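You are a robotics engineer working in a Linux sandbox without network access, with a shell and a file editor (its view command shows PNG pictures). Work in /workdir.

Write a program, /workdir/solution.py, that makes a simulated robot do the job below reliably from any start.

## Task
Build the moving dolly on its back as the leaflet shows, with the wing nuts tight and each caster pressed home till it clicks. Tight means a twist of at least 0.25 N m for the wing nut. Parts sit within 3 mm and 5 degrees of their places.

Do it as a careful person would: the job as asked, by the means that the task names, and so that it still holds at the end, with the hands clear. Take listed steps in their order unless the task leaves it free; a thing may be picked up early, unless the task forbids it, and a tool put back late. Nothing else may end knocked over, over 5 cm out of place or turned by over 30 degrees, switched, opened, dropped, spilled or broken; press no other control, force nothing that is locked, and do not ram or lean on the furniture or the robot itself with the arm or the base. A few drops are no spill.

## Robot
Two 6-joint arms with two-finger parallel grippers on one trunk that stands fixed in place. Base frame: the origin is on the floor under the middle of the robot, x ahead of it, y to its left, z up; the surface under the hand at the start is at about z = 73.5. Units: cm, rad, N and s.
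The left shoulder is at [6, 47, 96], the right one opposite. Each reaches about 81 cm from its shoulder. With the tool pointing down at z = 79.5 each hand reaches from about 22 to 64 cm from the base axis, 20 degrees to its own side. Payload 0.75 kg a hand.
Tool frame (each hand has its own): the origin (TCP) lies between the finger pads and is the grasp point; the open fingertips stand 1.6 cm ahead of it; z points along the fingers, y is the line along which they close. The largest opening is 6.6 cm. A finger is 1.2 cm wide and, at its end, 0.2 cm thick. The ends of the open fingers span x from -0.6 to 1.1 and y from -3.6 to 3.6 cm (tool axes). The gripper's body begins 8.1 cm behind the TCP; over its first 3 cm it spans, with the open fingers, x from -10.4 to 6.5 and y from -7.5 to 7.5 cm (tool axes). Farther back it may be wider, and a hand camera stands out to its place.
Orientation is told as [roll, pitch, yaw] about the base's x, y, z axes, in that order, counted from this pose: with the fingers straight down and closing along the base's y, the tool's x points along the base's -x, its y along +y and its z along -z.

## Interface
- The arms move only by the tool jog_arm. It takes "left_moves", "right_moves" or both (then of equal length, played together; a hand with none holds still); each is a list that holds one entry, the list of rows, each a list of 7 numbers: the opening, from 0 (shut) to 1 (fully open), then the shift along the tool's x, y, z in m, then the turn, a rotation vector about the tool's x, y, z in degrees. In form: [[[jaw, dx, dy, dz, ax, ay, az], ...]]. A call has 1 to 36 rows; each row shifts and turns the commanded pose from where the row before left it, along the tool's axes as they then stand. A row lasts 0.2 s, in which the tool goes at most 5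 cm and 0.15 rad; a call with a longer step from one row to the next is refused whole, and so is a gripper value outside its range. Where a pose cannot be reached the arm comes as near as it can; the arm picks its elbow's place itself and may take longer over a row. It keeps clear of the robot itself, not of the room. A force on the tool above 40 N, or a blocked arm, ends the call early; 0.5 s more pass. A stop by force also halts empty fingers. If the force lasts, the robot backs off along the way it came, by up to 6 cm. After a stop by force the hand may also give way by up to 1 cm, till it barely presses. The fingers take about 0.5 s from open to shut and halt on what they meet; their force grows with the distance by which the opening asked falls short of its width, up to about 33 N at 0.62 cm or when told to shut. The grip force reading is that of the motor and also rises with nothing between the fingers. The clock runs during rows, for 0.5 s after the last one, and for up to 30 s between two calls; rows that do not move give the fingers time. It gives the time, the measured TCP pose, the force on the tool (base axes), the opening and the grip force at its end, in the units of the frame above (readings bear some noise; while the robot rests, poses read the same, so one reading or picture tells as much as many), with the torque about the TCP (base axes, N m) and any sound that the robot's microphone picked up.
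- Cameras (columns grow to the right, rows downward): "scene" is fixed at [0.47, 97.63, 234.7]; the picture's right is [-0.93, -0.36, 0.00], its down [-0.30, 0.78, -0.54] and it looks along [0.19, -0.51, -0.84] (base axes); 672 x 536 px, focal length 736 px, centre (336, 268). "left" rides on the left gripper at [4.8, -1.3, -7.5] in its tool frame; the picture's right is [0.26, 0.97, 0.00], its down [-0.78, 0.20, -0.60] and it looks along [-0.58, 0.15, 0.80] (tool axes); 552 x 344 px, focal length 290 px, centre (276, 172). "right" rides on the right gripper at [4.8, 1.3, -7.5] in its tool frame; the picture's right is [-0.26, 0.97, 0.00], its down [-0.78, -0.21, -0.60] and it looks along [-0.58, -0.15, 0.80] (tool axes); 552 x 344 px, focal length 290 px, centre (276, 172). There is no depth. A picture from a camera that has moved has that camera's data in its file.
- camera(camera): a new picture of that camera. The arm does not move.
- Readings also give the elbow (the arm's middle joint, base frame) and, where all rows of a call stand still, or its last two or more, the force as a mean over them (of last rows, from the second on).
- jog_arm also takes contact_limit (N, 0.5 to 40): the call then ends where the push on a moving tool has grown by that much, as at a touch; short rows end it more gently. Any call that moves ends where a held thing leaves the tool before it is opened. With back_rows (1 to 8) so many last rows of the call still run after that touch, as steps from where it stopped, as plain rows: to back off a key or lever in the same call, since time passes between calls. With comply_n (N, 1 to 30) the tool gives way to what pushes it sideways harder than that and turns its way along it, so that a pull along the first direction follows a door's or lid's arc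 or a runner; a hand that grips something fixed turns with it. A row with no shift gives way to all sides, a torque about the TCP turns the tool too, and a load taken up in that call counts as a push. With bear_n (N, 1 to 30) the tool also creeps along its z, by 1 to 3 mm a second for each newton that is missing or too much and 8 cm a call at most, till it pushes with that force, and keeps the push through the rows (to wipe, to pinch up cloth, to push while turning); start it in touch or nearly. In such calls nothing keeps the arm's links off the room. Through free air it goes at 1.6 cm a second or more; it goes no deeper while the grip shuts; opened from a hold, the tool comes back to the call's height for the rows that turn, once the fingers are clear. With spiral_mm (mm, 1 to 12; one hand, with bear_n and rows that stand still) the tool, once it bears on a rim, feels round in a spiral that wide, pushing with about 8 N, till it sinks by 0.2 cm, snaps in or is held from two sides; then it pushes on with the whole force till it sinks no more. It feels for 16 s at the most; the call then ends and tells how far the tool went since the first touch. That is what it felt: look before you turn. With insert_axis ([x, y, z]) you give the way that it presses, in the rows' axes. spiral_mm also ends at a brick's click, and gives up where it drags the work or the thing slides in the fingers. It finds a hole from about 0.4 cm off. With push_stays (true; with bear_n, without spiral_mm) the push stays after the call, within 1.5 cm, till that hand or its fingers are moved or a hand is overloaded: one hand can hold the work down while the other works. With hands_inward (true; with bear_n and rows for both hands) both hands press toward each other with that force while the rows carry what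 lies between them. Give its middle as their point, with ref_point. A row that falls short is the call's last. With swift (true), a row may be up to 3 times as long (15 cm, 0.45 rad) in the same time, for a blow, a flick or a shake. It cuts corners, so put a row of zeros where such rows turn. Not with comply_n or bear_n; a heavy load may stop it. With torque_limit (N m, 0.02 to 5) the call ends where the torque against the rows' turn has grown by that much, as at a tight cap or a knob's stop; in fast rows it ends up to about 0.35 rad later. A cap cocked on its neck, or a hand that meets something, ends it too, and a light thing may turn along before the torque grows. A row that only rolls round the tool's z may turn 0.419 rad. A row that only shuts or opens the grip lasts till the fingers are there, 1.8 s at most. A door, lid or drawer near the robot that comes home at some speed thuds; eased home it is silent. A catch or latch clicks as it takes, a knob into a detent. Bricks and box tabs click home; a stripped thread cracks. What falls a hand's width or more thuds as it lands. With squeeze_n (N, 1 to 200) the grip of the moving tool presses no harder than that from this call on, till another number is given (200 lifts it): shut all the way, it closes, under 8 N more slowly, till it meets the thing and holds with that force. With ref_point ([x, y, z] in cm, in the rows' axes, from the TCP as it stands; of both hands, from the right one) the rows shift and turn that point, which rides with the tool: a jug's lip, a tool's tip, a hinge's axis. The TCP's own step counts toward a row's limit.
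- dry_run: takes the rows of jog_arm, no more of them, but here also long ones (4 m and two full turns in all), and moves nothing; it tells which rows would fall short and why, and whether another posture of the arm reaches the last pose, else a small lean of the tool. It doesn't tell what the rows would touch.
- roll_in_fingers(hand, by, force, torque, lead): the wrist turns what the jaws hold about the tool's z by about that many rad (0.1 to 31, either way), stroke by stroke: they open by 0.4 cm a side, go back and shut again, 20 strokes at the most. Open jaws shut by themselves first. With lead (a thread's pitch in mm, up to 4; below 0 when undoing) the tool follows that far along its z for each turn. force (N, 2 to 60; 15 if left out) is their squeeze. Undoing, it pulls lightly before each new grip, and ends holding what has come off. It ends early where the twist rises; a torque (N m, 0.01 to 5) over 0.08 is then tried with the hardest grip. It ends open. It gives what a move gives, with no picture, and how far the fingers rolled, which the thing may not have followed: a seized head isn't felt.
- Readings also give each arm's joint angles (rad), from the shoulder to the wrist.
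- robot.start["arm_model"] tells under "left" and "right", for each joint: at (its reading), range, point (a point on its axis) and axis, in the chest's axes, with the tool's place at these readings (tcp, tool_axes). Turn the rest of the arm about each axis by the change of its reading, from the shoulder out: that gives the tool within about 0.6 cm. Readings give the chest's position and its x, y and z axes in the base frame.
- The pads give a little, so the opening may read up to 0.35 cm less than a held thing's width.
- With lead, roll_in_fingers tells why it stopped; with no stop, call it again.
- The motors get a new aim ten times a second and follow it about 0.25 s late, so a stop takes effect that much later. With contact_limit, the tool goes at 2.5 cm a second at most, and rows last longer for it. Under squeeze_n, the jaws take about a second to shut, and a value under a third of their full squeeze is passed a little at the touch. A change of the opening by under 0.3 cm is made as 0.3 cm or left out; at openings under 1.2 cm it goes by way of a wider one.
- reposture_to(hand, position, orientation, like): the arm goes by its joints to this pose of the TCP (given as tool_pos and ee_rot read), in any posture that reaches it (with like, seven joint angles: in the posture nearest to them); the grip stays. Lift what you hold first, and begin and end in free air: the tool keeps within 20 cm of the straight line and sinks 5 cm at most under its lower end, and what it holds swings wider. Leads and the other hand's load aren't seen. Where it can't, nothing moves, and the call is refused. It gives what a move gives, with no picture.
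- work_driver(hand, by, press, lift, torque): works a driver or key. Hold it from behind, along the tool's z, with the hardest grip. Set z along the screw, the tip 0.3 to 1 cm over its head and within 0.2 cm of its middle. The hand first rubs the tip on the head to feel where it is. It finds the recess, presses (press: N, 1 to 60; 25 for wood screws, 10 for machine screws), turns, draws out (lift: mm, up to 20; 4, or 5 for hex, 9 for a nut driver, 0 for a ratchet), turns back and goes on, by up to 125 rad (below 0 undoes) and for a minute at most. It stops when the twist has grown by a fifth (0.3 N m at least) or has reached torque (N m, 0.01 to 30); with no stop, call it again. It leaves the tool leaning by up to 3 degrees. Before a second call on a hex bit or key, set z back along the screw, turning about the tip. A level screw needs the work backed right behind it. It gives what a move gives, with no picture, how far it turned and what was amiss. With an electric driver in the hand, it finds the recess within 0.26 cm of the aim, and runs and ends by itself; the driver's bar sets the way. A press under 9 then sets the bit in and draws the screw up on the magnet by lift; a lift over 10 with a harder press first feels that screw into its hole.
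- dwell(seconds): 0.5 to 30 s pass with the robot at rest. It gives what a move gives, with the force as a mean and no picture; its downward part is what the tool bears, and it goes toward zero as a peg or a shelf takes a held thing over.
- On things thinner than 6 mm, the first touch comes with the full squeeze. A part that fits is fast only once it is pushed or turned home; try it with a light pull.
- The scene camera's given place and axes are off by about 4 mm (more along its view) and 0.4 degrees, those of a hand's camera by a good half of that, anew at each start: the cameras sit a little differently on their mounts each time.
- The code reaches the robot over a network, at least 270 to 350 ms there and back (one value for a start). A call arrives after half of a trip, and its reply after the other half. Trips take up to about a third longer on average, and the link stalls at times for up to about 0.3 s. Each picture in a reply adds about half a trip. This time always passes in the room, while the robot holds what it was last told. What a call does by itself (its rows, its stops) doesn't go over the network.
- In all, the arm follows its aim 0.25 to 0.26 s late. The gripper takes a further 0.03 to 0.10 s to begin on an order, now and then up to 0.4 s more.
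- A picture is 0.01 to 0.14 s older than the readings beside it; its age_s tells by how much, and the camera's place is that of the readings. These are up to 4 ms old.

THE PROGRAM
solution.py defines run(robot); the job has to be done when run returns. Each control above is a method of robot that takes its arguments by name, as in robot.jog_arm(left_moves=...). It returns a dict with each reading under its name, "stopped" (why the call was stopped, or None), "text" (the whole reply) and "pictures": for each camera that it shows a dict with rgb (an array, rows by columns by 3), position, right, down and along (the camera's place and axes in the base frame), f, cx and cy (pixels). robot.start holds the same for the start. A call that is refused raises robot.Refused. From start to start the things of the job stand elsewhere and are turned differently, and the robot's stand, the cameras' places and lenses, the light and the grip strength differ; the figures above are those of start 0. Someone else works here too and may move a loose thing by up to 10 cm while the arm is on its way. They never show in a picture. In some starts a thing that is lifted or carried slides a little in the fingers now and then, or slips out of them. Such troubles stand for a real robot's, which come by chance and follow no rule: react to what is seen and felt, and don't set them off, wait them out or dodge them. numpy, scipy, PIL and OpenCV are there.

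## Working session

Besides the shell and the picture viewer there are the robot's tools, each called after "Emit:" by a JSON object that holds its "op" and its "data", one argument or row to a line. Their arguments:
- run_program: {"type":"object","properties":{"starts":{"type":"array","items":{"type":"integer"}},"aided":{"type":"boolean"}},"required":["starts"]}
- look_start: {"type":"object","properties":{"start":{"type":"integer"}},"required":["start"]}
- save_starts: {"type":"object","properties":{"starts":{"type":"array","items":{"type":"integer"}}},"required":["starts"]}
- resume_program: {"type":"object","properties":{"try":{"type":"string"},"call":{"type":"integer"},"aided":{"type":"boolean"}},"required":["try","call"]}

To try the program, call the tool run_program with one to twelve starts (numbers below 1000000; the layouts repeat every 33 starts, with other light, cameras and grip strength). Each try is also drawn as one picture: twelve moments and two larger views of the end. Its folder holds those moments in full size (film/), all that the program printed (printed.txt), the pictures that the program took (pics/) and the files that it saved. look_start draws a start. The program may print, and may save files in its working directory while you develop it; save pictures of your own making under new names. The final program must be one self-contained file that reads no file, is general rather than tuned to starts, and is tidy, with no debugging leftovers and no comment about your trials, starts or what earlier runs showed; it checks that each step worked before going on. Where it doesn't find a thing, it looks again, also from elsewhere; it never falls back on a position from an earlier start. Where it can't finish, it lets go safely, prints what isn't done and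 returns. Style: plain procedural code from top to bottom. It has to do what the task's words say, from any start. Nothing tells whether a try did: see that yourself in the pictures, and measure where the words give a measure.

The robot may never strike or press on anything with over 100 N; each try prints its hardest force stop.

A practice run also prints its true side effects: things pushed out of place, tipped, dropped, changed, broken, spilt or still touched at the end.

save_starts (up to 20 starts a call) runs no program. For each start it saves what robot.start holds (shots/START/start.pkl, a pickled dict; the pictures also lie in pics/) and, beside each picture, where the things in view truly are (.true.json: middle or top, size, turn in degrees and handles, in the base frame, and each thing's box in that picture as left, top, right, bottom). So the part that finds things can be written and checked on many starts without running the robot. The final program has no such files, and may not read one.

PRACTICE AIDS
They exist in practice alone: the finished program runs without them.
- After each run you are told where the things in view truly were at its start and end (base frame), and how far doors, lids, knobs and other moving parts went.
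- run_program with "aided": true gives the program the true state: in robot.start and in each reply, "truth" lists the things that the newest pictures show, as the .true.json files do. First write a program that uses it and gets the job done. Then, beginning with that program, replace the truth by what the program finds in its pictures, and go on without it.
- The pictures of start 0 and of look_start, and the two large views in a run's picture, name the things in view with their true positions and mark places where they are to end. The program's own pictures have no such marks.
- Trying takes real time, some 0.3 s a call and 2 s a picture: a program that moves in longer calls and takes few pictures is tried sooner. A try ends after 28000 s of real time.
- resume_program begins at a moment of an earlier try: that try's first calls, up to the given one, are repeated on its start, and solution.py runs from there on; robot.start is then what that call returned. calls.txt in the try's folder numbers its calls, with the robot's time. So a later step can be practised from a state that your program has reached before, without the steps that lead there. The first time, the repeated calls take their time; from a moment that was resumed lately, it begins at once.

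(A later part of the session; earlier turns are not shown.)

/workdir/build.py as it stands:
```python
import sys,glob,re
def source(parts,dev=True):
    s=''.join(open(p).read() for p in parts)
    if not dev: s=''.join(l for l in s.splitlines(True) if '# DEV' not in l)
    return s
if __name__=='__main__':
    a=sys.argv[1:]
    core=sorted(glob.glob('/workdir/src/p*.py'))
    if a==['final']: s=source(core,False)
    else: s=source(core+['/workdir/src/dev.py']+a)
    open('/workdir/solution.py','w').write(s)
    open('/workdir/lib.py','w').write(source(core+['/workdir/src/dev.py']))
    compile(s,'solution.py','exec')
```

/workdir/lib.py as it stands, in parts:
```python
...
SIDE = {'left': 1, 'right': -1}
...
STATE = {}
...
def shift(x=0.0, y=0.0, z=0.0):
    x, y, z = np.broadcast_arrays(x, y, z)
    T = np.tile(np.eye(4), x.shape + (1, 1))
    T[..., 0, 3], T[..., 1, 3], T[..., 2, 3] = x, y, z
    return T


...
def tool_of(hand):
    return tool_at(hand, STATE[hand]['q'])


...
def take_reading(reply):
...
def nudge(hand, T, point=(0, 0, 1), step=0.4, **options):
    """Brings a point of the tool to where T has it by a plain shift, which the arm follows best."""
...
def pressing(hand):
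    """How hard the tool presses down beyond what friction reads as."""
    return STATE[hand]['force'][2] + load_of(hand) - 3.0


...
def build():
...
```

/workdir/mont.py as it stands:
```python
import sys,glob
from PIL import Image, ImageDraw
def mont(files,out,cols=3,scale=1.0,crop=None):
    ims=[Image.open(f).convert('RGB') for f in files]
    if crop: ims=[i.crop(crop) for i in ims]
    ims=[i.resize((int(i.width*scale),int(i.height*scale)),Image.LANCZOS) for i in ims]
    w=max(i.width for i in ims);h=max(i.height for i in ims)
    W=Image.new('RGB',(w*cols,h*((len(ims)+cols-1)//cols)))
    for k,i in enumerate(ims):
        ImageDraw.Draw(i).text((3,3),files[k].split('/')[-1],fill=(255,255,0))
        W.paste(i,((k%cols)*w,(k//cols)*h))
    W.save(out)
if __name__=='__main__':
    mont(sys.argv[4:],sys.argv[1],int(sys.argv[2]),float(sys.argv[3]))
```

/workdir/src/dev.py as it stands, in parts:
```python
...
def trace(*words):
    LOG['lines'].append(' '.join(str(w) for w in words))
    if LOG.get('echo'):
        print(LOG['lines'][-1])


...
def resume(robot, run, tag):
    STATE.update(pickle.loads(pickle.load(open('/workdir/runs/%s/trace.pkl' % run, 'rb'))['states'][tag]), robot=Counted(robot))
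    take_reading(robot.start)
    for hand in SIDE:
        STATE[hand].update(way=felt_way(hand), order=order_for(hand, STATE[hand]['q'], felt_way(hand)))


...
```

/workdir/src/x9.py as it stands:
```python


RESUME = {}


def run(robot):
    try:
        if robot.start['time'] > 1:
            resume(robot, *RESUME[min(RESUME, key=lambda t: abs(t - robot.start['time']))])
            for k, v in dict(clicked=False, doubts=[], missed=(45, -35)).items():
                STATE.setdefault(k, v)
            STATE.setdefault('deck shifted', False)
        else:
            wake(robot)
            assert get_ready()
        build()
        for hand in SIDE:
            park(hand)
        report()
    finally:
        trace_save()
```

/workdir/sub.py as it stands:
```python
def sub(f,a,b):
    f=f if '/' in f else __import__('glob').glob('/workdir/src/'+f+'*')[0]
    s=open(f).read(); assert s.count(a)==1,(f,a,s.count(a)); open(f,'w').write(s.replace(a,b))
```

```bash
cd /workdir && python3 - <<'E'
from sub import sub
sub('p8','''    nudge(hand, shift(z=0.1) @ T)
    if tool_of(hand)[2, 3] > T[2, 3] + 0.25:
        nudge(hand, T)
''','''    for height in (0.1, 0):
        if tool_of(hand)[2, 3] > T[2, 3] + 0.25 and pressing(hand) < 5:
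            nudge(hand, shift(z=height) @ T)
''')
E
cat > res.py <<'E'
"""res.py RUN_startS:tag ... -> sets RESUME in x9.py, builds, prints the calls to resume from"""
import sys,re,os
R={}
for a in sys.argv[1:]:
    run,tag=a.split(':')
    lines=open(f'runs/{run}/trace.txt').read().split('\n')
    n=[int(l.split()[-1]) for l in lines if l.startswith('STATE '+tag+' call')][-1]
    calls=[l.split() for l in open(f'runs/{run}/calls.txt') if l[0].isdigit()]
    base=[l for l in lines if l.startswith('BASE')]
    if base:
        t0=float(base[0].split()[1]); k=min(range(len(calls)),key=lambda i:abs(float(calls[i][1])-t0)); n+=int(calls[k][0])
    t=[float(c[1]) for c in calls if int(c[0])==n][0]
    R[t]=(run,tag); print(run,tag,'call',n,'time',t)
s=open('src/x9.py').read()
open('src/x9.py','w').write(re.sub(r'RESUME = .*',f'RESUME = {R}',s,1))
os.system('python3 build.py src/x9.py')
E
python3 - <<'E'
from sub import sub
sub('/workdir/src/dev.py','''    take_reading(robot.start)
    for hand in SIDE:
        STATE[hand].update(way''','''    take_reading(robot.start)
    trace('BASE', robot.start['time'])
    for hand in SIDE:
        STATE[hand].update(way''')
E
python3 res.py 020_start3:surveyed 020_start12:surveyed
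```

```text
020_start3 surveyed call 107 time 316.2
020_start12 surveyed call 85 time 226.5/workdir/res.py:15: DeprecationWarning: 'count' is passed as positional argument
  open('src/x9.py','w').write(re.sub(r'RESUME = .*',f'RESUME = {R}',s,1))
```

Emit:
{"op": "resume_program", "data": {
  "try": "020_start3",
  "call": 107,
  "aided": true
}}

```text
start 3: the program ran to its end; ended at 2098 s after 865 calls; force stops 0; side effects: none; picture: runs/021_start3/film.png
truly, at the start (base frame, cm): dolly deck middle [47.0, 3.0, 76.1], turned -90.0 degrees; dolly spine middle [28.0, 5.4, 74.3], turned -85.0 degrees; dolly rail middle [47.2, 30.4, 75.7], turned 98.0 degrees; dolly rail middle [53.8, 50.1, 75.7], turned -132.0 degrees; bumper ring middle [60.9, -49.6, 74.2], turned -67.0 degrees; bumper ring middle [42.9, -28.9, 74.2], turned -96.0 degrees; bumper ring middle [51.8, -29.2, 74.2], turned -90.0 degrees; bumper ring middle [63.2, -24.6, 74.2], turned -29.0 degrees; wing nut middle [28.8, -22.1, 74.7], turned 13.0 degrees; stem caster middle [29.9, -47.4, 75.1], turned 169.0 degrees; stem caster middle [41.2, -44.4, 75.2], turned -129.0 degrees; wing nut middle [54.2, -48.0, 74.7], turned -93.0 degrees; stem caster middle [52.6, -20.5, 75.1], turned 27.0 degrees; wing nut middle [72.3, -33.9, 74.7], turned 62.0 degrees; stem caster middle [58.6, -37.0, 78.6], turned 90.0 degrees; caster stand middle [47.5, -38.0, 75.2], turned -90.0 degrees
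truly, at the end (base frame, cm): dolly deck middle [47.0, 2.8, 76.1], turned -90.0 degrees; dolly spine middle [47.0, 2.7, 76.1], turned 90.0 degrees; dolly rail middle [47.0, 19.5, 77.5], turned 89.0 degrees; bumper ring middle [57.2, 19.4, 78.8], turned 93.0 degrees; bumper ring middle [36.7, 19.5, 78.8], turned -117.0 degrees; wing nut middle [51.3, 19.4, 79.3], turned 165.0 degrees; stem caster middle [35.7, 19.3, 81.4], turned -164.0 degrees; stem caster middle [56.6, 20.1, 81.4], turned 135.0 degrees; wing nut middle [42.9, 19.4, 79.3], turned 25.0 degrees; stem caster middle [56.2, -13.4, 81.4], turned 150.0 degrees; caster stand middle [47.5, -38.0, 75.2], turned -90.0 degrees
The dolly is built.
```

Emit:
{"op": "resume_program", "data": {
  "try": "020_start12",
  "call": 85,
  "aided": true
}}

```text
start 12: the program ran to its end; ended at 1880 s after 818 calls; force stops 0; side effects: none; picture: runs/022_start12/film.png
truly, at the start (base frame, cm): dolly deck middle [47.5, 4.7, 76.1], turned -85.0 degrees; dolly spine middle [29.7, 5.8, 74.3], turned -92.0 degrees; dolly rail middle [45.4, 34.5, 75.7], turned -84.0 degrees; dolly rail middle [46.4, 44.4, 75.7], turned 84.0 degrees; bumper ring middle [32.9, -30.0, 74.2], turned -95.0 degrees; bumper ring middle [41.5, -30.5, 74.2], turned -94.0 degrees; bumper ring middle [56.6, -29.2, 74.2], turned 180.0 degrees; bumper ring middle [73.2, -36.8, 74.2], turned 93.0 degrees; wing nut middle [26.4, -18.8, 74.7], turned -98.0 degrees; stem caster middle [53.6, -46.8, 75.1], turned 80.0 degrees; wing nut middle [66.0, -29.1, 74.7], turned 41.0 degrees; stem caster middle [35.7, -48.2, 75.1], turned -87.0 degrees; wing nut middle [55.7, -20.5, 74.7], turned -37.0 degrees; stem caster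 middle [42.1, -21.2, 75.1], turned -5.0 degrees; wing nut middle [73.7, -29.1, 74.7], turned 58.0 degrees; stem caster middle [50.4, -28.5, 75.1], turned -83.0 degrees
truly, at the end (base frame, cm): dolly deck middle [47.4, 4.4, 76.1], turned -86.0 degrees; dolly spine middle [47.5, 4.4, 76.1], turned 94.0 degrees; dolly rail middle [48.6, -12.2, 77.5], turned 94.0 degrees; dolly rail middle [46.2, 20.9, 77.5], turned 94.0 degrees; bumper ring middle [56.5, 21.6, 78.8], turned 175.0 degrees; bumper ring middle [38.4, -12.9, 78.8], turned -144.0 degrees; bumper ring middle [58.8, -11.4, 78.8], turned -115.0 degrees; bumper ring middle [35.9, 20.1, 78.8], turned 25.0 degrees; wing nut middle [44.5, -12.4, 79.3], turned -121.0 degrees; stem caster middle [55.7, 22.4, 81.4], turned 140.0 degrees; wing nut middle [50.3, 21.3, 79.3], turned -158.0 degrees; stem caster middle [35.0, 20.3, 81.4], turned 173.0 degrees; wing nut middle [52.9, -11.8, 79.3], turned 91.0 degrees; stem caster middle [57.9, -11.2, 81.4], turned 169.0 degrees; wing nut middle [42.0, 20.7, 79.3], turned -155.0 degrees; stem caster middle [39.1, -12.4, 81.4], turned 38.0 degrees
The dolly is built.
```

View /workdir/runs/021_start3/film.png

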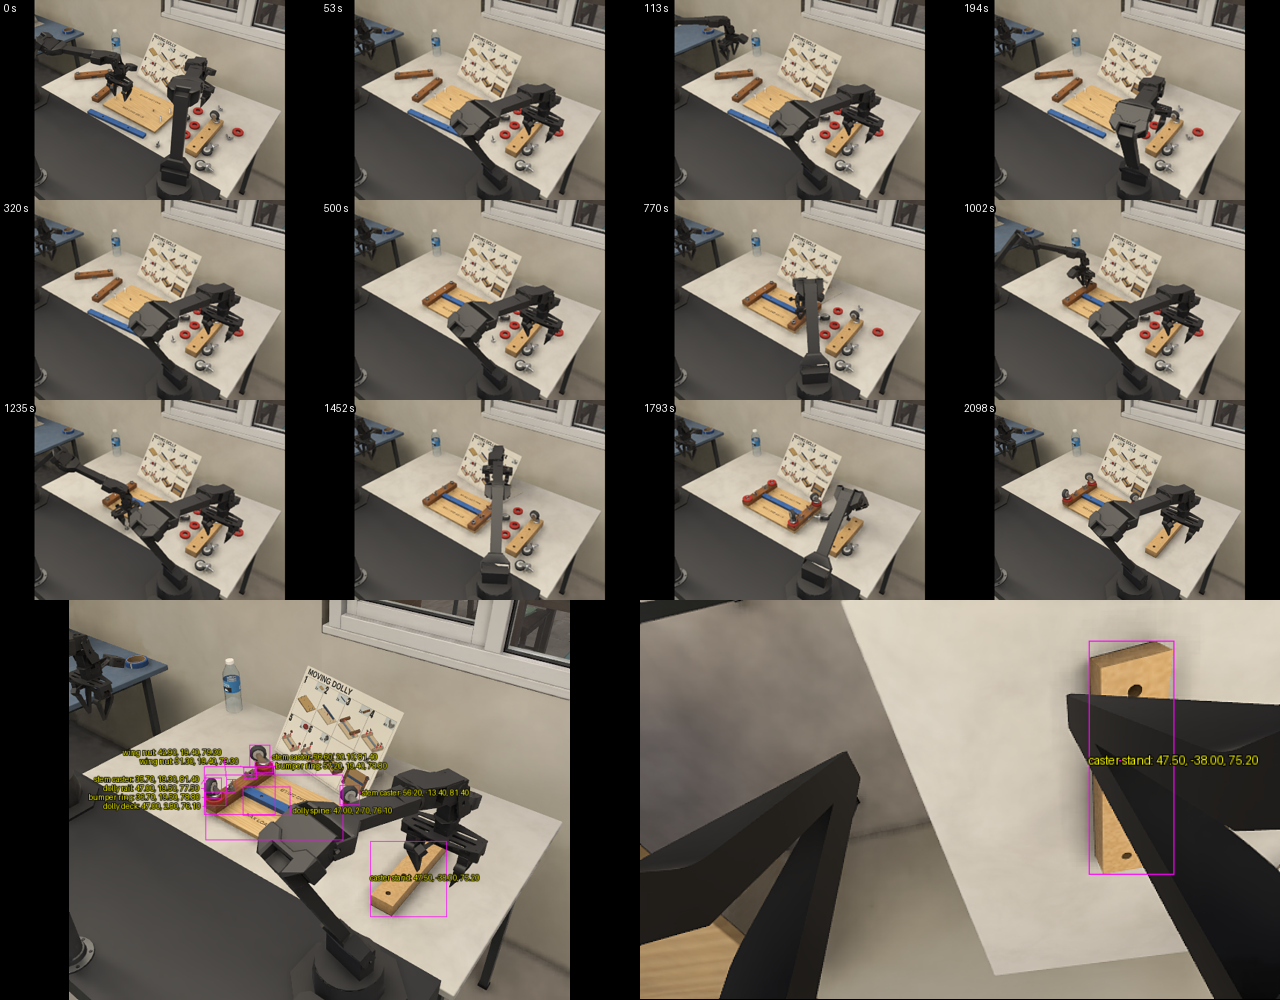

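```bash
cd /workdir && ls runs/021_start3 | grep -v "^f[0-9]" ; for r in 021_start3 022_start12; do echo == $r; grep -E "^(PLAN|REPLAN|MISHAPS|LOST|FORGET|RETRY|STATE done|down|tips|inspect|started)|heard|stopped" runs/$r/trace.txt | cut -c1-150 | grep -v "stopped in row.*torque\|^inspect.*zzz" | awk '{ if ($1=="inspect") {n++; if (n%2==1) next}; print}' | head -130; done
```

```text
calls.txt
film
film.png
pics
printed.txt
solution.py
trace.pkl
trace.txt
== 021_start3
PLAN spine [28.36  5.62 74.31] left cost 1.3 width 3.0 roll 0.00 lean 10 None
   l360 [47.58 3.48 77.19] off[0.10 -0.10 -0.13] w2.92/30 F[-4 4 0] Mz0.08 [1.0 0.9] the left tool went since the first touch: [-0.08, 0.05, -1.15] | 
down [-0.267, -0.106, 0.13, 0.012, 0.004, -0.002] 0.35
inspect [-0.241, -0.112, 0.272, 0.019, 0.003, 0.001] 1.00/116 astray 0.45
STATE done1 call 24
PLAN rail [54.37 50.29 73.4 ] left cost 5.6 width 4.6 roll 0.00 lean 0 [29.5 -2.  73.5]
PLAN rail [29.57 -2.23 73.65] right cost 0.2 width 4.6 roll 0.00 lean 0 None
   r446 [47.63 -13.75 79.14] off[0.32 0.27 -1.36] w4.57/30 F[4 3 3] Mz-0.04 [1.1 1.4] the right tool went since the first touch: [-0.3, -0.13, -3.49] 
down [-0.001, 0.204, 0.095, -0.001, -0.016, -0.005] 0.27
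inspect [0.029, 0.279, 0.205, 0.003, -0.005, -0.002] 0.95/163 astray 0.38
STATE done2 call 68
PLAN rail [47.75 30.49 73.46] left cost 0.3 width 4.6 roll 0.00 lean 0 None
   l489 [47.57 19.71 78.84] off[0.50 -0.22 -1.14] w4.57/30 F[-3 3 0] Mz0.01 [1.1 0.7] the left tool went since the first touch: [-0.24, 0.21, -3.48] |
down [-0.105, -0.079, -0.015, -0.006, -0.005, -0.002] 0.18
inspect [-0.029, -0.194, 0.097, -0.01, -0.009, -0.003] 0.94/162 astray 0.32
STATE done3 call 90
PLAN nut [ 54.69 -47.91  73.51] right cost 0.6 width 1.7 roll 0.00 lean 0 None
MISHAPS 1
PLAN nut [ 29.23 -22.05  73.5 ] right cost 1.0 width 1.7 roll 0.00 lean 0 None
started [-0.051, 0.038, 0.646, 0.023, 0.02, 2.556] 2.7
inspect [-0.011, 0.029, -0.005, -0.005, 0.009, 2.209] 0.87/106 astray 0.05
STATE done4 call 187
PLAN nut [ 54.59 -48.36  73.51] right cost 0.4 width 1.7 roll 0.00 lean 0 None
FORGET stand [ 55.34 -37.96  73.5 ]
MISHAPS 1
PLAN nut [ 54.49 -48.27  73.51] right cost 1.0 width 1.7 roll 0.00 lean 0 None
started [0.041, -0.105, 0.554, 0.015, 0.049, 2.556] 4.2
inspect [0.022, -0.076, -0.014, 0.0, 0.018, 2.164] 0.87/106 astray 0.09
STATE done5 call 288
PLAN nut [ 36.73 -26.49  73.49] right cost 6.3 width 1.7 roll 0.00 lean 0 [29.5  -2.   73.51]
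PLAN nut [29.29 -1.96 73.48] left cost 0.5 width 1.7 roll 0.00 lean 0 None
started [0.021, 0.175, 0.545, -0.023, 0.025, 2.555] 0.7
inspect [0.015, 0.077, 0.01, -0.006, 0.003, -1.819] 0.79/103 astray 0.09
STATE done6 call 392
PLAN nut [ 72.95 -33.62  73.5 ] right cost 14.4 width 4.2 roll -0.13 lean 32 [29.5  -2.   73.51]
PLAN nut [29.5  -1.87 73.45] left cost 0.6 width 1.7 roll 0.00 lean 0 None
MISHAPS 1
PLAN nut [29.42 -1.81 73.52] left cost 1.0 width 1.7 roll 0.00 lean 0 None
started [0.004, -0.202, 0.573, 0.053, 0.031, 2.543] 0.9
inspect [-0.052, -0.081, 0.026, -0.01, -0.004, 2.017] 0.87/102 astray 0.11
STATE done7 call 507
PLAN ring [ 61.35 -49.72  74.27] right cost 1.0 width 5.6 roll 0.00 lean 10 None
down [0.18, 0.047, 0.421, 0.07, -0.097, -0.012] 0.77
inspect [0.074, 0.051, 0.415, 0.062, -0.06, -0.002] 0.90/58 astray 0.66
MISHAPS 1
PLAN ring [ 57.45 -13.88  79.21] right cost 1.2 width 5.6 roll 0.00 lean 15 None
down [0.012, -0.031, 0.121, 0.014, -0.029, -0.019] 0.21
inspect [0.052, -0.011, 0.124, 0.032, -0.024, -0.02] 0.88/52 astray 0.24
STATE done8 call 560
PLAN ring [ 52.22 -28.89  74.2 ] right cost 0.3 width 5.6 roll 0.00 lean 0 None
down [0.098, -0.01, 0.373, -0.031, -0.006, -0.002] 0.47
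inspect [0.037, 0.019, 0.255, 0.045, 0.017, -0.003] 0.83/58 astray 0.39
STATE done9 call 584
PLAN ring [ 43.37 -28.92  74.24] right cost 6.4 width 5.6 roll 0.00 lean 0 [29.5 -2.  74.2]
PLAN ring [29.41 -2.01 74.14] left cost 0.9 width 5.6 roll 0.00 lean 10 None
down [-0.025, 0.077, 0.246, 0.036, -0.018, 0.003] 0.37
inspect [-0.034, 0.016, 0.137, 0.064, -0.007, -0.001] 0.93/57 astray 0.32
STATE done10 call 624
PLAN ring [ 63.86 -24.58  74.22] right cost 7.5 width 5.6 roll 0.00 lean 20 [29.5 -2.  74.2]
PLAN ring [29.36 -1.78 74.14] left cost 0.5 width 5.6 roll 0.00 lean 0 None
down [-0.049, -0.079, 0.107, 0.039, 0.009, -0.007] 0.24
inspect [-0.018, -0.045, 0.134, 0.049, 0.023, -0.008] 0.91/57 astray 0.29
STATE done11 call 665
PLAN caster [ 59.26 -37.6   76.92] right cost 5.9 width 1.9 roll 0.00 lean 21 None
MISHAPS 1
PLAN caster [ 59.08 -37.71  76.94] right cost 1.0 width 5.0 roll 0.00 lean 20 None
down [-0.192, -0.124, 0.612, 0.047, 0.004, -0.014] 0.77
   r1722 [56.47 -13.13 84.41] off[0.73 0.52 2.19] w4.90/30 F[-4 -2 15] Mz-0.13 [2.2 2.4] heard: snap
inspect [-0.127, 0.137, 0.172, 0.018, 0.034, -0.002] 0.86/146 astray 0.35
STATE done12 call 698
PLAN caster [ 31.04 -49.08  75.47] right cost 6.5 width 5.0 roll -0.13 lean 44 None
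   r1771 [37.26 -12.38 84.18] off[-0.01 0.25 -0.60] w4.93/29 F[0 2 2] Mz0.01 [1.1 1.2] the right tool went since the first touch: [-0.66, -0.03, -1.29
down [-0.119, 0.272, 0.202, 0.038, -0.013, 0.017] 0.44
   r1776 [37.21 -12.26 83.92] off[0.62 0.48 1.82] w4.90/29 F[-2 -2 16] Mz0.16 [2.1 2.1] heard: snap
inspect [-0.071, 0.116, -0.085, 0.045, 0.005, 0.021] 0.77/156 astray 0.28
STATE done13 call 726
PLAN caster [ 51.6  -19.57  75.45] right cost 13.3 width 5.0 roll 0.13 lean 50 [29.5  4.  73.5]
PLAN caster [ 43.46 -44.53  75.47] right cost 26.8 width 0.9 roll 0.13 lean 22 [ 24.   -14.    75.45]
PLAN caster [28.78  7.26 75.5 ] left cost 18.9 width 5.0 roll 0.00 lean 11 [24.   -8.   75.45]
PLAN caster [24.11 -8.43 75.62] left cost 7.0 width 5.0 roll -0.13 lean 46 None
   l1970 [56.69 20.07 83.81] off[0.55 -0.31 -0.07] w4.90/29 F[-2 0 2] Mz-0.15 [1.1 1.0] the left tool went since the first touch: [0.08, -0.12, -2.72]
down [-0.315, -0.005, 0.298, 0.012, 0.013, -0.001] 0.47
   l1975 [56.60 20.18 83.55] off[0.88 -0.41 2.65] w4.86/28 F[-3 1 18] Mz0.20 [2.2 2.3] heard: snap
inspect [0.052, 0.174, 0.018, 0.029, 0.014, 0.003] 0.79/150 astray 0.26
STATE done14 call 812
PLAN caster [ 51.68 -25.92  75.49] right cost 21.7 width 5.0 roll 0.00 lean 14 [ 24.   -14.    75.45]
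PLAN caster [ 23.32 -14.2   75.34] right cost 6.3 width 5.0 roll 0.00 lean 45 None
   r2073 [36.26 18.46 83.67] off[0.01 0.47 0.60] w4.86/30 F[-4 -6 4] Mz-0.23 [1.2 1.2] the right tool went since the first touch: [-0.1, -0.13, -2.28]
down [-0.116, -0.043, 0.242, 0.026, 0.006, -0.006] 0.33
   r2081 [36.13 18.15 83.74] off[-0.07 -0.29 -0.77] w4.82/29 F[-15 -22 -6] Mz-0.73 [-0.4 -1.3] heard: snap
inspect [0.095, 0.194, 0.001, 0.049, -0.032, 0.033] 0.81/148 astray 0.38
STATE done15 call 864
== 022_start12
PLAN spine [30.   22.8  74.31] left cost 2.3 width 3.0 roll 0.00 lean 0 None
FORGET spine [30.   22.8  74.31]
MISHAPS 1
PLAN spine [29.48  5.8  74.27] left cost 1.3 width 3.0 roll 0.00 lean 10 None
down [0.241, -0.044, 0.072, -0.013, 0.003, -0.011] 0.36
inspect [0.24, 0.013, 0.242, -0.011, -0.001, -0.004] 1.00/116 astray 0.37
STATE done1 call 31
PLAN rail [45.26 34.71 73.47] left cost 6.0 width 4.6 roll 0.00 lean 0 [29.5 -2.  73.5]
PLAN rail [29.63 -2.12 73.52] right cost 0.5 width 4.6 roll 0.00 lean 0 None
down [0.023, -0.099, 0.222, 0.004, -0.003, -0.002] 0.3
inspect [-0.006, -0.167, 0.219, -0.011, 0.005, 0.001] 0.93/162 astray 0.40
STATE done2 call 75
PLAN rail [46.1  44.63 73.48] left cost 0.5 width 4.6 roll 0.00 lean 1 None
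   l404 [46.33 21.29 78.93] off[0.77 -0.33 -1.32] w4.56/33 F[-3 3 1] Mz-0.03 [1.1 1.0] the left tool went since the first touch: [-0.06, 0.06, -3.49] 
down [-0.049, -0.018, 0.054, -0.001, -0.001, 0.005] 0.12
inspect [-0.048, 0.052, 0.137, 0.001, 0.002, 0.003] 0.93/162 astray 0.19
STATE done3 call 101
PLAN nut [ 26.04 -18.89  73.86] right cost 1.6 width 1.7 roll 0.00 lean 12 None
FORGET nut [ 26.04 -18.89  73.86]
MISHAPS 1
PLAN nut [ 55.74 -20.29  73.51] right cost 1.8 width 1.7 roll 0.00 lean 0 None
started [-0.085, 0.006, 0.562, -0.035, -0.046, 2.565] -2.1
inspect [0.002, -0.004, 0.065, -0.006, 0.006, -1.385] 0.87/106 astray 0.08
STATE done4 call 201
PLAN nut [ 26.22 -18.78  73.48] right cost 1.9 width 1.7 roll 0.00 lean 0 None
started [-0.033, -0.077, 0.569, 0.011, -0.027, 2.554] 2.1
inspect [-0.074, -0.1, -0.076, 0.004, -0.006, 1.217] 0.89/105 astray 0.16
STATE done5 call 286
PLAN nut [ 66.02 -28.95  73.49] right cost 7.7 width 1.7 roll 0.00 lean 20 [29.5  -2.   73.51]
PLAN nut [29.57 -1.97 73.48] left cost 0.5 width 1.7 roll 0.00 lean 0 None
started [0.241, -0.038, 0.711, -0.014, 0.001, 2.549] 5.4
inspect [0.063, 0.008, -0.07, -0.007, 0.004, 1.622] 0.86/106 astray 0.10
STATE done6 call 393
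PLAN nut [ 73.63 -28.97  73.47] right cost 14.1 width 1.7 roll 0.00 lean 44 [29.5   4.   73.51]
PLAN nut [29.53  4.21 73.51] left cost 0.5 width 1.7 roll 0.00 lean 0 None
started [0.222, 0.074, 0.521, -0.051, -0.014, 2.55] 9.2
inspect [0.064, 0.009, -0.099, -0.009, 0.006, 1.674] 0.86/98 astray 0.13
STATE done7 call 494
PLAN ring [ 56.55 -29.13  74.18] right cost 1.6 width 5.6 roll 0.00 lean 20 None
down [0.019, -0.092, 0.063, 0.015, 0.015, 0.001] 0.16
inspect [0.004, -0.037, -0.094, -0.0, 0.001, 0.002] 0.80/58 astray 0.10
STATE done8 call 521
PLAN ring [ 41.42 -30.62  74.17] right cost 0.6 width 5.6 roll 0.00 lean 10 None
down [0.079, -0.036, 0.088, 0.031, 0.01, -0.002] 0.2
inspect [0.055, -0.021, 0.021, 0.016, -0.007, -0.0] 0.88/57 astray 0.09
STATE done9 call 547
PLAN ring [ 32.79 -30.14  74.18] right cost 6.7 width 5.6 roll 0.00 lean 0 [29.5 -2.  74.2]
   r1372 [30.14 -3.78 79.75] off[0.62 -2.04 1.20] w2.68/0 F[-1 -3 0] Mz-0.02 [0.8 0.0] stopped in row 11 (right hand): the held thing left the tool
LOST ring
PLAN ring [ 31.07 -13.48  74.18] left cost 3.4 width 5.6 roll 0.00 lean 32 None
   l1424 [56.64 21.98 80.76] off[0.22 0.12 -0.01] w5.32/5 F[-2 2 0] Mz-0.13 [0.7 0.2] the left tool went since the first touch: [0.23, 0.32, -0.87] | 
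down [0.461, -0.517, -0.173, -0.006, -0.01, -0.003] 0.73
inspect [0.049, -0.075, -0.139, -0.024, -0.019, 0.001] 0.91/53 astray 0.24
STATE done10 call 590
PLAN ring [ 73.19 -36.58  74.14] right cost 10.3 width 5.6 roll 0.00 lean 44 None
MISHAPS 1
PLAN ring [ 51.44 -56.09  74.07] right cost 6.7 width 5.6 roll 0.00 lean 0 [29.5 -2.  74.2]
MISHAPS 1
PLAN ring [29.34 -2.13 74.25] left cost 0.6 width 5.6 roll 0.00 lean 0 None
down [-0.093, 0.024, 0.338, 0.13, -0.052, 0.007] 0.74
inspect [0.016, 0.143, 0.3, 0.061, -0.052, 0.003] 0.81/55 astray 0.54
STATE done11 call 653
PLAN caster [ 41.16 -19.5   75.43] right cost 6.2 width 5.0 roll 0.13 lean 43 None
down [0.025, -0.011, 0.637, 0.016, 0.02, 0.011] 0.68
   r1594 [57.36 -11.84 83.61] off[0.90 0.68 3.10] w4.94/32 F[3 0 20] Mz0.45 [2.3 2.8] heard: snap
inspect [-0.054, 0.077, 0.047, 0.008, 0.027, -0.009] 0.80/164 astray 0.17
STATE done12 call 685
PLAN caster [ 51.39 -26.96  75.42] right cost 6.9 width 5.0 roll 0.00 lean 55 None
   r1648 [38.51 -11.37 83.82] off[-0.27 -0.32 -1.13] w4.88/33 F[-0 0 2] Mz0.05 [1.1 1.1] the right tool went since the first touch: [-0.56, -0.44, -2.
down [-0.238, 0.05, 0.353, -0.006, -0.002, 0.053] 0.45
   r1653 [38.71 -11.32 83.59] off[0.84 0.43 1.94] w4.88/32 F[-1 -1 19] Mz-0.11 [2.2 2.4] heard: snap
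inspect [-0.12, -0.034, 0.114, 0.006, 0.025, 0.066] 0.83/178 astray 0.23
STATE done13 call 711
PLAN caster [ 51.87 -47.56  75.4 ] right cost 18.6 width 5.0 roll 0.00 lean 15 [42.87 -3.24 77.25]
PLAN caster [42.81 -3.39 77.31] left cost 7.0 width 5.0 roll 0.00 lean 56 None
REPLAN
MISHAPS 1
PLAN caster [42.79 -3.42 77.23] left cost 8.3 width 5.0 roll -0.13 lean 46 None
down [-0.141, -0.026, 0.498, 0.006, -0.011, -0.004] 0.58
   l1764 [55.00 22.43 83.98] off[0.89 -0.20 2.43] w4.84/33 F[0 -3 19] Mz0.05 [2.4 2.9] heard: snap
inspect [-0.094, 0.131, 0.134, 0.023, 0.019, -0.003] 0.85/156 astray 0.29
STATE done14 call 764
PLAN caster [ 37.27 -47.37  75.44] right cost 17.1 width 5.0 roll 0.00 lean 7 [ 24.   -14.    75.45]
PLAN caster [ 23.76 -14.37  75.44] right cost 5.9 width 5.0 roll 0.00 lean 46 None
down [-0.209, 0.061, 0.451, -0.017, 0.013, 0.008] 0.53
   r1861 [34.24 19.58 83.75] off[1.10 1.59 5.17] w4.88/33 F[6 15 17] Mz0.27 [2.1 3.0] heard: snap
inspect [0.121, 0.33, 0.258, 0.037, -0.007, 0.064] 0.86/153 astray 0.53
STATE done15 call 817
```

```bash
cd /workdir && for r in 020_start3 020_start12 021_start3 022_start12; do echo $r; ls -l --time-style=full-iso runs/$r/solution.py runs/$r/trace.txt runs/$r/calls.txt runs/$r/film.png | awk '{print $7,$9}'; ls -l --time-style=full-iso runs/$r/pics | awk 'NR>1{print $7}' | sort | sed -n '1p;$p'; ls runs/$r/pics | grep -c png;  ls -l --time-style=full-iso runs/$r/f*.jpg | awk '{print $7}' | sort | sed -n '1p;$p'; done; ls -l --time-style=full-iso solution.py; grep -c camera runs/021_start3/calls.txt; df -h /workdir | tail -1
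```

```text
020_start3
00:00:00.000000000 runs/020_start3/calls.txt
00:00:00.000000000 runs/020_start3/film.png
01:33:16.187604314 runs/020_start3/solution.py
01:44:01.627413958 runs/020_start3/trace.txt
00:00:00.000000000
00:00:00.000000000
121
01:33:31.841704341
01:43:57.611530716
020_start12
00:00:00.000000000 runs/020_start12/calls.txt
00:00:00.000000000 runs/020_start12/film.png
01:33:16.009729857 runs/020_start12/solution.py
01:39:44.892146037 runs/020_start12/trace.txt
00:00:00.000000000
00:00:00.000000000
84
01:33:29.115547701
01:39:40.251574908
021_start3
00:00:00.000000000 runs/021_start3/calls.txt
00:00:00.000000000 runs/021_start3/film.png
01:50:53.808186933 runs/021_start3/solution.py
02:34:39.420963976 runs/021_start3/trace.txt
00:00:00.000000000
00:00:00.000000000
184
01:54:46.886598163
02:34:34.335642749
022_start12
00:00:00.000000000 runs/022_start12/calls.txt
00:00:00.000000000 runs/022_start12/film.png
02:35:56.841568582 runs/022_start12/solution.py
03:17:03.211883706 runs/022_start12/trace.txt
00:00:00.000000000
00:00:00.000000000
162
02:38:24.902854993
03:16:59.655170192
-rw-r--r-- 1 agent agent 100048 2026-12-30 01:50:23.749921623 +0000 solution.py
234
/dev/vda        252G  3.8G   78G   5% /
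```

```bash
cd /workdir && awk '/STATE done3/{f=1} /STATE done4/{f=0} f' runs/021_start3/trace.txt | grep -v "^refit\|^view .* take_in" | cut -c1-170 | head -150
```

```text
STATE done3 call 90
PLAN nut [ 54.69 -47.91  73.51] right cost 0.6 width 1.7 roll 0.00 lean 0 None
travel left 0 0 2.0 17
   l500 [26.81 52.05 100.07] off[0.10 0.01 0.00] w6.55/0 F[6 1 1] Mz0.00 [-1.1 1.1] 
travel right 0 0 2.0 15
   r504 [54.50 -48.02 79.48] off[-0.03 -0.08 0.00] w6.55/0 F[-8 0 1] Mz-0.01 [0.9 -1.2] 
rejected nut [ 45.44 -62.3   73.54] score 0.87 match 0.48 seen 57 doubt 0.19 lean 0
view 44 refit nut 0.95/63
moved [-0.    0.   -0.01 -0.   -0.   -0.  ]
   r507 [54.74 -48.07 77.97] off[0.08 -0.01 0.00] w3.06/0 F[2 -0 1] Mz-0.09 [0.5 0.7] 
view 45 refit nut 0.95/63
moved [ 0.    0.01  0.   -0.   -0.   -0.01]
   r509 [54.67 -48.00 76.86] off[0.03 -0.00 0.07] w3.06/0 F[2 0 3] Mz-0.06 [1.1 1.1] 
nudged [0.03 0.06 0.07]
   r510 [54.52 -48.01 75.40] off[0.00 0.06 0.00] w3.06/0 F[-1 -0 2] Mz-0.03 [1.0 0.5] 
nudged [-0.12  0.05 -0.09]
   r512 [54.57 -48.05 75.57] off[0.05 -0.00 0.17] w1.44/30 F[-2 1 6] Mz-0.02 [1.3 1.1] 
   r514 [54.52 -48.15 79.75] off[-0.05 0.00 -0.31] w1.44/30 F[-0 0 -5] Mz0.01 [-1.0 -1.1] 
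view 46 grip nut 0.14/45
slid [-0.215, 0.002, -0.048, 0.001, 0.024, 0.0]
view 47 grip nut 0.29/44
slid [-0.424, -0.066, -0.147, -0.012, 0.073, -0.017]
view 48 grip nut 0.29/46
slid [-0.568, 0.259, -0.186, 0.016, 0.096, -0.008]
   r516 [54.68 -48.17 75.88] off[0.16 -0.00 0.43] w1.44/30 F[2 -0 2] Mz-0.07 [0.9 1.0] 
   r517 [54.66 -48.17 75.74] off[0.03 -0.00 0.00] w2.63/0 F[2 1 2] Mz-0.06 [0.9 1.1] 
   r519 [54.58 -48.18 79.99] off[-0.03 0.00 -0.22] w2.63/0 F[1 1 -5] Mz0.02 [-1.0 -1.1] 
MISHAPS 1
travel right 0 0 2.0 7
   r521 [52.58 -40.80 90.08] off[0.02 0.05 -0.01] w6.59/0 F[10 2 -3] Mz0.01 [-1.1 1.0] 
found nut [ 54.59 -48.36  73.51] score 1.41 match 0.89 seen 58 doubt 0.08 lean 0
rejected nut [ 64.06 -62.57  73.54] score 0.99 match 0.44 seen 60 doubt 0.18 lean 0
PLAN nut [ 29.23 -22.05  73.5 ] right cost 1.0 width 1.7 roll 0.00 lean 0 None
travel right 0 0 2.0 13
   r527 [29.34 -21.93 80.08] off[0.16 0.02 0.09] w6.59/0 F[4 5 -2] Mz0.02 [-0.8 1.1] 
view 51 refit nut 0.90/63
moved [ 0.   -0.   -0.01  0.   -0.   -0.  ]
   r529 [29.28 -21.91 78.09] off[0.03 0.17 0.06] w3.10/0 F[1 1 2] Mz0.03 [0.8 0.9] 
view 52 refit nut 0.93/62
moved [ 0.03 -0.   -0.01 -0.   -0.   -0.01]
   r531 [29.31 -22.16 76.75] off[0.02 0.02 0.04] w3.10/0 F[1 2 3] Mz0.04 [1.0 1.1] 
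nudged [-0.03 -0.06 -0.01]
   r533 [29.14 -22.35 75.36] off[-0.22 -0.27 -0.08] w3.10/0 F[-4 -4 3] Mz0.04 [1.0 -1.1] 
nudged [-0.2  -0.26 -0.1 ]
   r534 [29.39 -22.07 75.46] off[0.05 0.04 0.00] w3.10/0 F[-4 -5 3] Mz0.02 [1.0 -1.1] 
nudged [ 0.05  0.04 -0.  ]
   r536 [29.35 -21.96 75.46] off[-0.02 0.02 0.00] w1.51/30 F[-2 -2 3] Mz0.06 [1.0 -0.5] 
   r537 [29.34 -21.98 79.95] off[-0.01 -0.01 -0.02] w1.51/30 F[0 -0 -6] Mz0.04 [-1.0 -1.1] 
view 53 grip nut 0.58/48
slid [-0.024, -0.005, 0.019, -0.004, 0.001, -0.005]
view 54 grip nut 0.37/44
slid [-0.248, -0.032, -0.109, -0.007, -0.03, -0.014]
view 55 grip nut 0.43/47
slid [-0.163, -0.107, -0.235, 0.069, -0.011, -0.009]
seat cost 0.8
travel right 0 0.25 1.35 25
   r544 [51.82 -13.67 83.95] off[0.01 0.01 0.05] w1.51/30 F[-11 -8 0] Mz-0.04 [1.0 -0.7] 
view 56 grip nut 0.80/74
slid [-0.011, -0.019, 0.016, -0.004, -0.001, 0.001]
view 57 assembly deck 0.79/30 rail 0.00/0 spine 1.00/3 rail 0.79/61
deck moved [0.117, -0.029, -0.034, 0.001, -0.0, -0.006]
   r546 [51.74 -13.60 82.47] off[0.23 0.17 0.49] w1.51/30 F[2 2 2] Mz0.01 [0.9 1.1] 
view 58 grip nut 0.77/74
slid [-0.001, -0.001, 0.002, -0.001, -0.001, 0.0]
view 59 assembly deck 0.78/23 rail 0.00/0 spine 1.00/3 rail 0.77/52
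deck moved [0.014, 0.004, -0.007, 0.001, -0.0, -0.001]
   r548 [51.65 -13.81 81.46] off[0.01 0.01 0.02] w1.51/30 F[1 2 2] Mz0.01 [0.9 1.0] 
nudged [ 0.07 -0.03 -0.01]
   r549 [51.62 -13.73 81.27] off[0.00 0.00 0.00] w1.51/30 F[3 2 3] Mz0.03 [1.0 1.2] 
nudged [ 0.04  0.05 -0.  ]
STATE nut4 in call 121
   r551 [51.54 -13.71 80.84] off[-0.10 -0.07 0.10] w1.44/30 F[-14 -10 8] Mz0.05 [1.6 1.1] 
nudged [-0.05  0.05  0.22]
lower [0.057, -0.036, 0.716, 0.002, -0.004, 0.003] 4.6
   r555 [51.70 -13.83 80.77] off[0.09 -0.15 0.02] w1.44/30 F[-4 -3 6] Mz0.07 [1.4 1.4] 
started [-0.051, 0.038, 0.646, 0.023, 0.02, 2.556] 2.7
   r556 [51.70 -13.83 80.80] off[0.02 0.01 -0.00] w1.40/30 F[-9 -6 -6] Mz0.06 [-1.0 -1.5] 
   r558 [51.69 -13.84 80.80] off[-0.01 -0.01 -0.03] w5.80/0 F[2 1 0] Mz-0.02 [0.4 0.5] 
view 60 assembly deck 0.75/11 rail 0.00/0 spine 1.00/1 rail 0.89/80
deck moved [-0.011, -0.117, 0.055, 0.0, 0.001, 0.0]
view 61 nut nut 0.64/89
nut [0.029, 0.021, -0.025, -0.003, 0.001, 0.24] height 0.58
   r560 [51.53 -13.83 80.97] off[0.01 -0.09 -0.07] w5.80/0 F[-6 -5 -1] Mz0.06 [0.5 -0.8] 
nudged [-0.01 -0.09 -0.11]
   r561 [51.54 -13.82 81.00] off[-0.05 -0.03 0.00] w5.80/0 F[-2 -2 0] Mz0.00 [0.4 -0.1] 
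   r564 [51.64 -13.98 81.05] off[0.02 -0.03 0.00] w5.80/0 F[4 3 -1] Mz-0.04 [-0.1 0.3] 
   r567 [51.55 -13.74 81.15] off[-0.09 -0.02 0.04] w2.70/1 F[-2 -2 -0] Mz0.07 [0.4 -0.2] 
stroke 0 height 0.53 False
   r568 [51.60 -13.70 81.06] off[-0.01 0.01 0.00] w2.70/0 F[4 2 -1] Mz-0.03 [-0.1 0.3] 
   r570 [51.54 -13.72 81.07] off[-0.06 -0.01 0.00] w5.80/0 F[-2 -2 -0] Mz-0.01 [0.4 -0.2] 
   r573 [51.62 -13.91 81.15] off[-0.00 -0.00 0.00] w5.80/0 F[5 3 -1] Mz0.01 [-0.1 0.4] 
   r576 [51.62 -13.88 80.98] off[0.03 0.02 -0.00] w2.70/1 F[0 -0 -2] Mz0.05 [-0.2 -0.4] 
stroke 1 height 0.46 False
   r578 [51.66 -13.82 81.22] off[-0.01 -0.00 0.00] w2.70/0 F[-4 -3 -1] Mz-0.02 [0.3 -0.6] 
   r579 [51.78 -13.74 81.21] off[0.01 0.01 0.01] w5.80/0 F[8 6 -0] Mz-0.02 [-0.2 1.0] 
   r580 [51.56 -13.67 81.10] off[-0.00 -0.00 0.00] w5.80/0 F[11 8 -1] Mz0.00 [-0.4 1.1] 
nudged [0.02 0.07 0.02]
   r581 [51.55 -13.67 81.11] off[0.00 0.00 0.00] w5.80/0 F[3 3 -1] Mz0.00 [-0.1 0.2] 
   r584 [51.51 -13.85 81.06] off[-0.00 -0.00 0.00] w5.80/0 F[-3 -2 -1] Mz0.01 [0.2 -0.5] 
   r588 [51.56 -13.82 81.06] off[0.00 -0.00 0.00] w2.70/2 F[-4 -3 -2] Mz0.09 [0.0 -0.9] 
stroke 2 height 0.40 False
   r589 [51.47 -13.72 81.03] off[0.00 0.00 -0.00] w2.70/0 F[-5 -4 -2] Mz-0.01 [0.1 -1.0] 
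   r590 [51.45 -13.74 81.12] off[-0.01 -0.01 0.00] w5.80/0 F[-6 -4 -2] Mz-0.02 [0.1 -1.1] 
view 62 assembly deck 0.76/15 rail 0.00/0 spine 1.00/9 rail 0.85/124
deck moved [0.02, -0.028, 0.047, 0.001, 0.001, 0.002]
view 63 nut nut 0.75/90
nut [-0.016, -0.017, -0.03, 0.004, 0.001, -0.077] height 0.37
   r594 [51.53 -13.89 81.16] off[-0.00 -0.00 0.00] w5.80/0 F[9 6 -1] Mz0.00 [-0.3 0.9] 
   r598 [51.64 -13.85 81.16] off[0.06 -0.09 0.00] w2.70/0 F[8 5 1] Mz0.06 [0.2 1.1] 
stroke 3 height 0.34 False
   r599 [51.54 -13.68 81.08] off[0.06 0.06 -0.00] w2.70/0 F[1 2 -1] Mz-0.01 [0.1 0.3] 
   r601 [51.45 -13.71 81.15] off[0.00 0.00 0.00] w5.80/0 F[-1 -1 -1] Mz0.00 [0.2 -0.1] 
   r604 [51.50 -13.87 81.18] off[-0.00 -0.00 0.00] w5.80/0 F[-2 -2 -1] Mz0.00 [0.2 -0.4] 
   r607 [51.54 -13.79 81.28] off[-0.02 -0.02 0.00] w2.70/1 F[-6 -5 0] Mz0.02 [0.6 -0.7] 
stroke 4 height 0.28 False
   r608 [51.58 -13.68 81.26] off[0.03 0.02 -0.00] w2.70/0 F[3 2 -2] Mz0.02 [-0.3 -0.2] 
   r610 [51.56 -13.69 81.28] off[0.03 0.02 -0.00] w5.80/0 F[-1 0 -2] Mz0.00 [0.0 -0.2] 
   r613 [51.61 -13.83 81.23] off[0.07 0.05 -0.00] w5.80/0 F[5 4 -1] Mz-0.01 [-0.3 0.3] 
   r616 [51.57 -13.82 81.20] off[-0.02 -0.01 0.00] w2.70/1 F[2 0 -1] Mz0.00 [0.1 0.2] 
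stroke 5 height 0.21 False
   r618 [51.51 -13.68 81.43] off[-0.13 -0.09 0.06] w2.70/0 F[-8 -6 -1] Mz-0.06 [0.5 -1.0] 
   r619 [51.65 -13.57 81.42] off[0.03 0.02 0.12] w5.80/0 F[7 5 -1] Mz-0.06 [-0.3 0.5] 
view 64 assembly deck 0.72/15 rail 0.00/0 spine 1.00/9 rail 0.90/122
deck moved [-0.001, 0.008, 0.033, 0.001, 0.001, -0.001]
view 65 nut nut 0.74/92
nut [-0.019, -0.027, -0.042, 0.004, -0.0, -0.099] height 0.19
   r621 [51.44 -13.74 80.96] off[-0.05 0.07 0.00] w5.80/0 F[9 7 -1] Mz0.02 [-0.4 0.9] 
nudged [-0.1   0.02 -0.1 ]
   r622 [51.45 -13.74 80.96] off[-0.02 -0.01 0.00] w5.80/0 F[8 5 -1] Mz0.01 [-0.3 0.8] 
   r625 [51.57 -13.92 81.03] off[0.02 0.01 0.09] w5.80/0 F[1 1 -0] Mz0.04 [0.1 0.0] 
   r636 [51.59 -13.78 81.11] off[0.01 -0.02 0.00] w2.70/1 F[-1 -2 1] Mz0.07 [0.7 0.4] 
stroke 6 height 0.15 False
   r638 [51.56 -13.80 80.92] off[0.11 0.05 -0.00] w2.70/0 F[3 2 -1] Mz-0.03 [-0.0 0.3] 
   r639 [51.56 -13.80 80.92] off[0.11 0.05 -0.00] w5.80/0 F[2 1 -1] Mz0.01 [-0.1 -0.0] 
   r642 [51.55 -13.95 81.09] off[-0.10 -0.08 0.00] w5.80/0 F[-4 -4 -0] Mz-0.01 [0.4 -0.7] 
   r654 [51.49 -13.66 81.26] off[-0.05 -0.03 -0.00] w2.74/1 F[-8 -6 0] Mz0.05 [0.8 -0.8] 
stroke 7 height 0.09 False
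   r655 [51.46 -13.65 81.14] off[-0.04 -0.03 -0.09] w2.70/0 F[-6 -4 0] Mz0.00 [0.8 -0.3] 
   r656 [51.46 -13.65 81.14] off[0.00 0.00 0.00] w5.80/0 F[2 1 -0] Mz-0.02 [0.0 0.0] 
   r660 [51.55 -13.86 81.12] off[-0.05 -0.04 -0.06] w5.80/0 F[-1 -1 -1] Mz0.00 [0.3 0.0] 
   r671 [51.50 -13.71 81.18] off[-0.00 0.00 0.00] w2.74/1 F[-1 -1 -0] Mz0.09 [0.3 -0.2] 
stroke 8 height 0.03 False
   r673 [51.54 -13.64 81.18] off[0.00 0.00 0.00] w2.70/0 F[5 3 1] Mz0.01 [0.4 1.0] 
   r674 [51.48 -13.68 81.07] off[0.06 0.04 -0.01] w5.80/0 F[7 6 1] Mz0.02 [0.4 1.2] 
view 66 assembly deck 0.61/15 rail 0.00/0 spine 1.00/8 rail 0.89/117
deck moved [-0.01, 0.005, 0.036, 0.001, 0.001, 0.0]
view 67 nut nut 0.73/94
nut [-0.029, -0.017, -0.028, 0.005, 0.001, -0.05] height -0.01
   r678 [51.66 -13.77 81.26] off[0.06 0.04 0.18] w5.80/0 F[1 2 1] Mz-0.02 [0.6 0.9] 
   r683 [51.68 -13.71 81.32] off[0.09 -0.08 -0.00] w2.70/1 F[2 1 0] Mz0.00 [0.4 0.4] stopped in row 14 (right hand): the torque grew by the amount asked
```

```bash
cd /workdir && python3 - <<'E'
from mont import mont
r='runs/021_start3/f%03d.jpg'
mont([r%k for k in (45,46,53,56,61,67)],'v/a.png',3,1.6,(260,60,580,330))
E
grep -n -B12 -A3 "FORGET stand" runs/021_start3/trace.txt | cut -c1-150
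```

```text
390-deck moved [-0.08, -0.025, 0.082, 0.002, 0.004, -0.001]
391-inspect [-0.011, 0.027, -0.018, -0.0, 0.001, 2.204] 0.87/107 astray 0.04
392-inspect [-0.011, 0.029, -0.005, -0.005, 0.009, 2.209] 0.87/106 astray 0.05
393-view 69 inspect nut 0.87/106
394-STATE done4 call 187
395-PLAN nut [ 54.59 -48.36  73.51] right cost 0.4 width 1.7 roll 0.00 lean 0 None
396-travel right 0 0.25 2.0 13
397-   r700 [54.74 -48.65 80.34] off[0.05 -0.12 0.35] w6.59/0 F[2 -0 3] Mz-0.04 [1.0 1.2] 
398-refit nut [ 54.54 -48.27  73.51] by 0.09 share 1.00 match 0.83 seen 64 doubt 0.04 lean 0
399-refit ring [ 61.32 -49.68  74.29] by 0.15 share 0.70 match 0.93 seen 39 doubt 0.06 lean 0
400-refit caster [ 59.28 -37.44  76.97] by 0.49 share 0.56 match 0.43 seen 101 doubt 0.21 lean 0
401-refit stand [ 55.61 -37.92  73.56] by 0.28 share 0.53 match 0.33 seen 90 doubt 0.20 lean 0
402:FORGET stand [ 55.34 -37.96  73.5 ]
403-refit ring [ 52.27 -28.88  74.23] by 0.52 share 0.50 match 0.67 seen 21 doubt 0.25 lean 0
404-refit nut [ 73.16 -33.57  73.53] by 0.29 share 0.88 match 0.88 seen 52 doubt 0.22 lean 0
405-refit caster [ 51.56 -19.36  75.57] by 0.34 share 0.70 match 0.85 seen 91 doubt 0.38 lean 94
```

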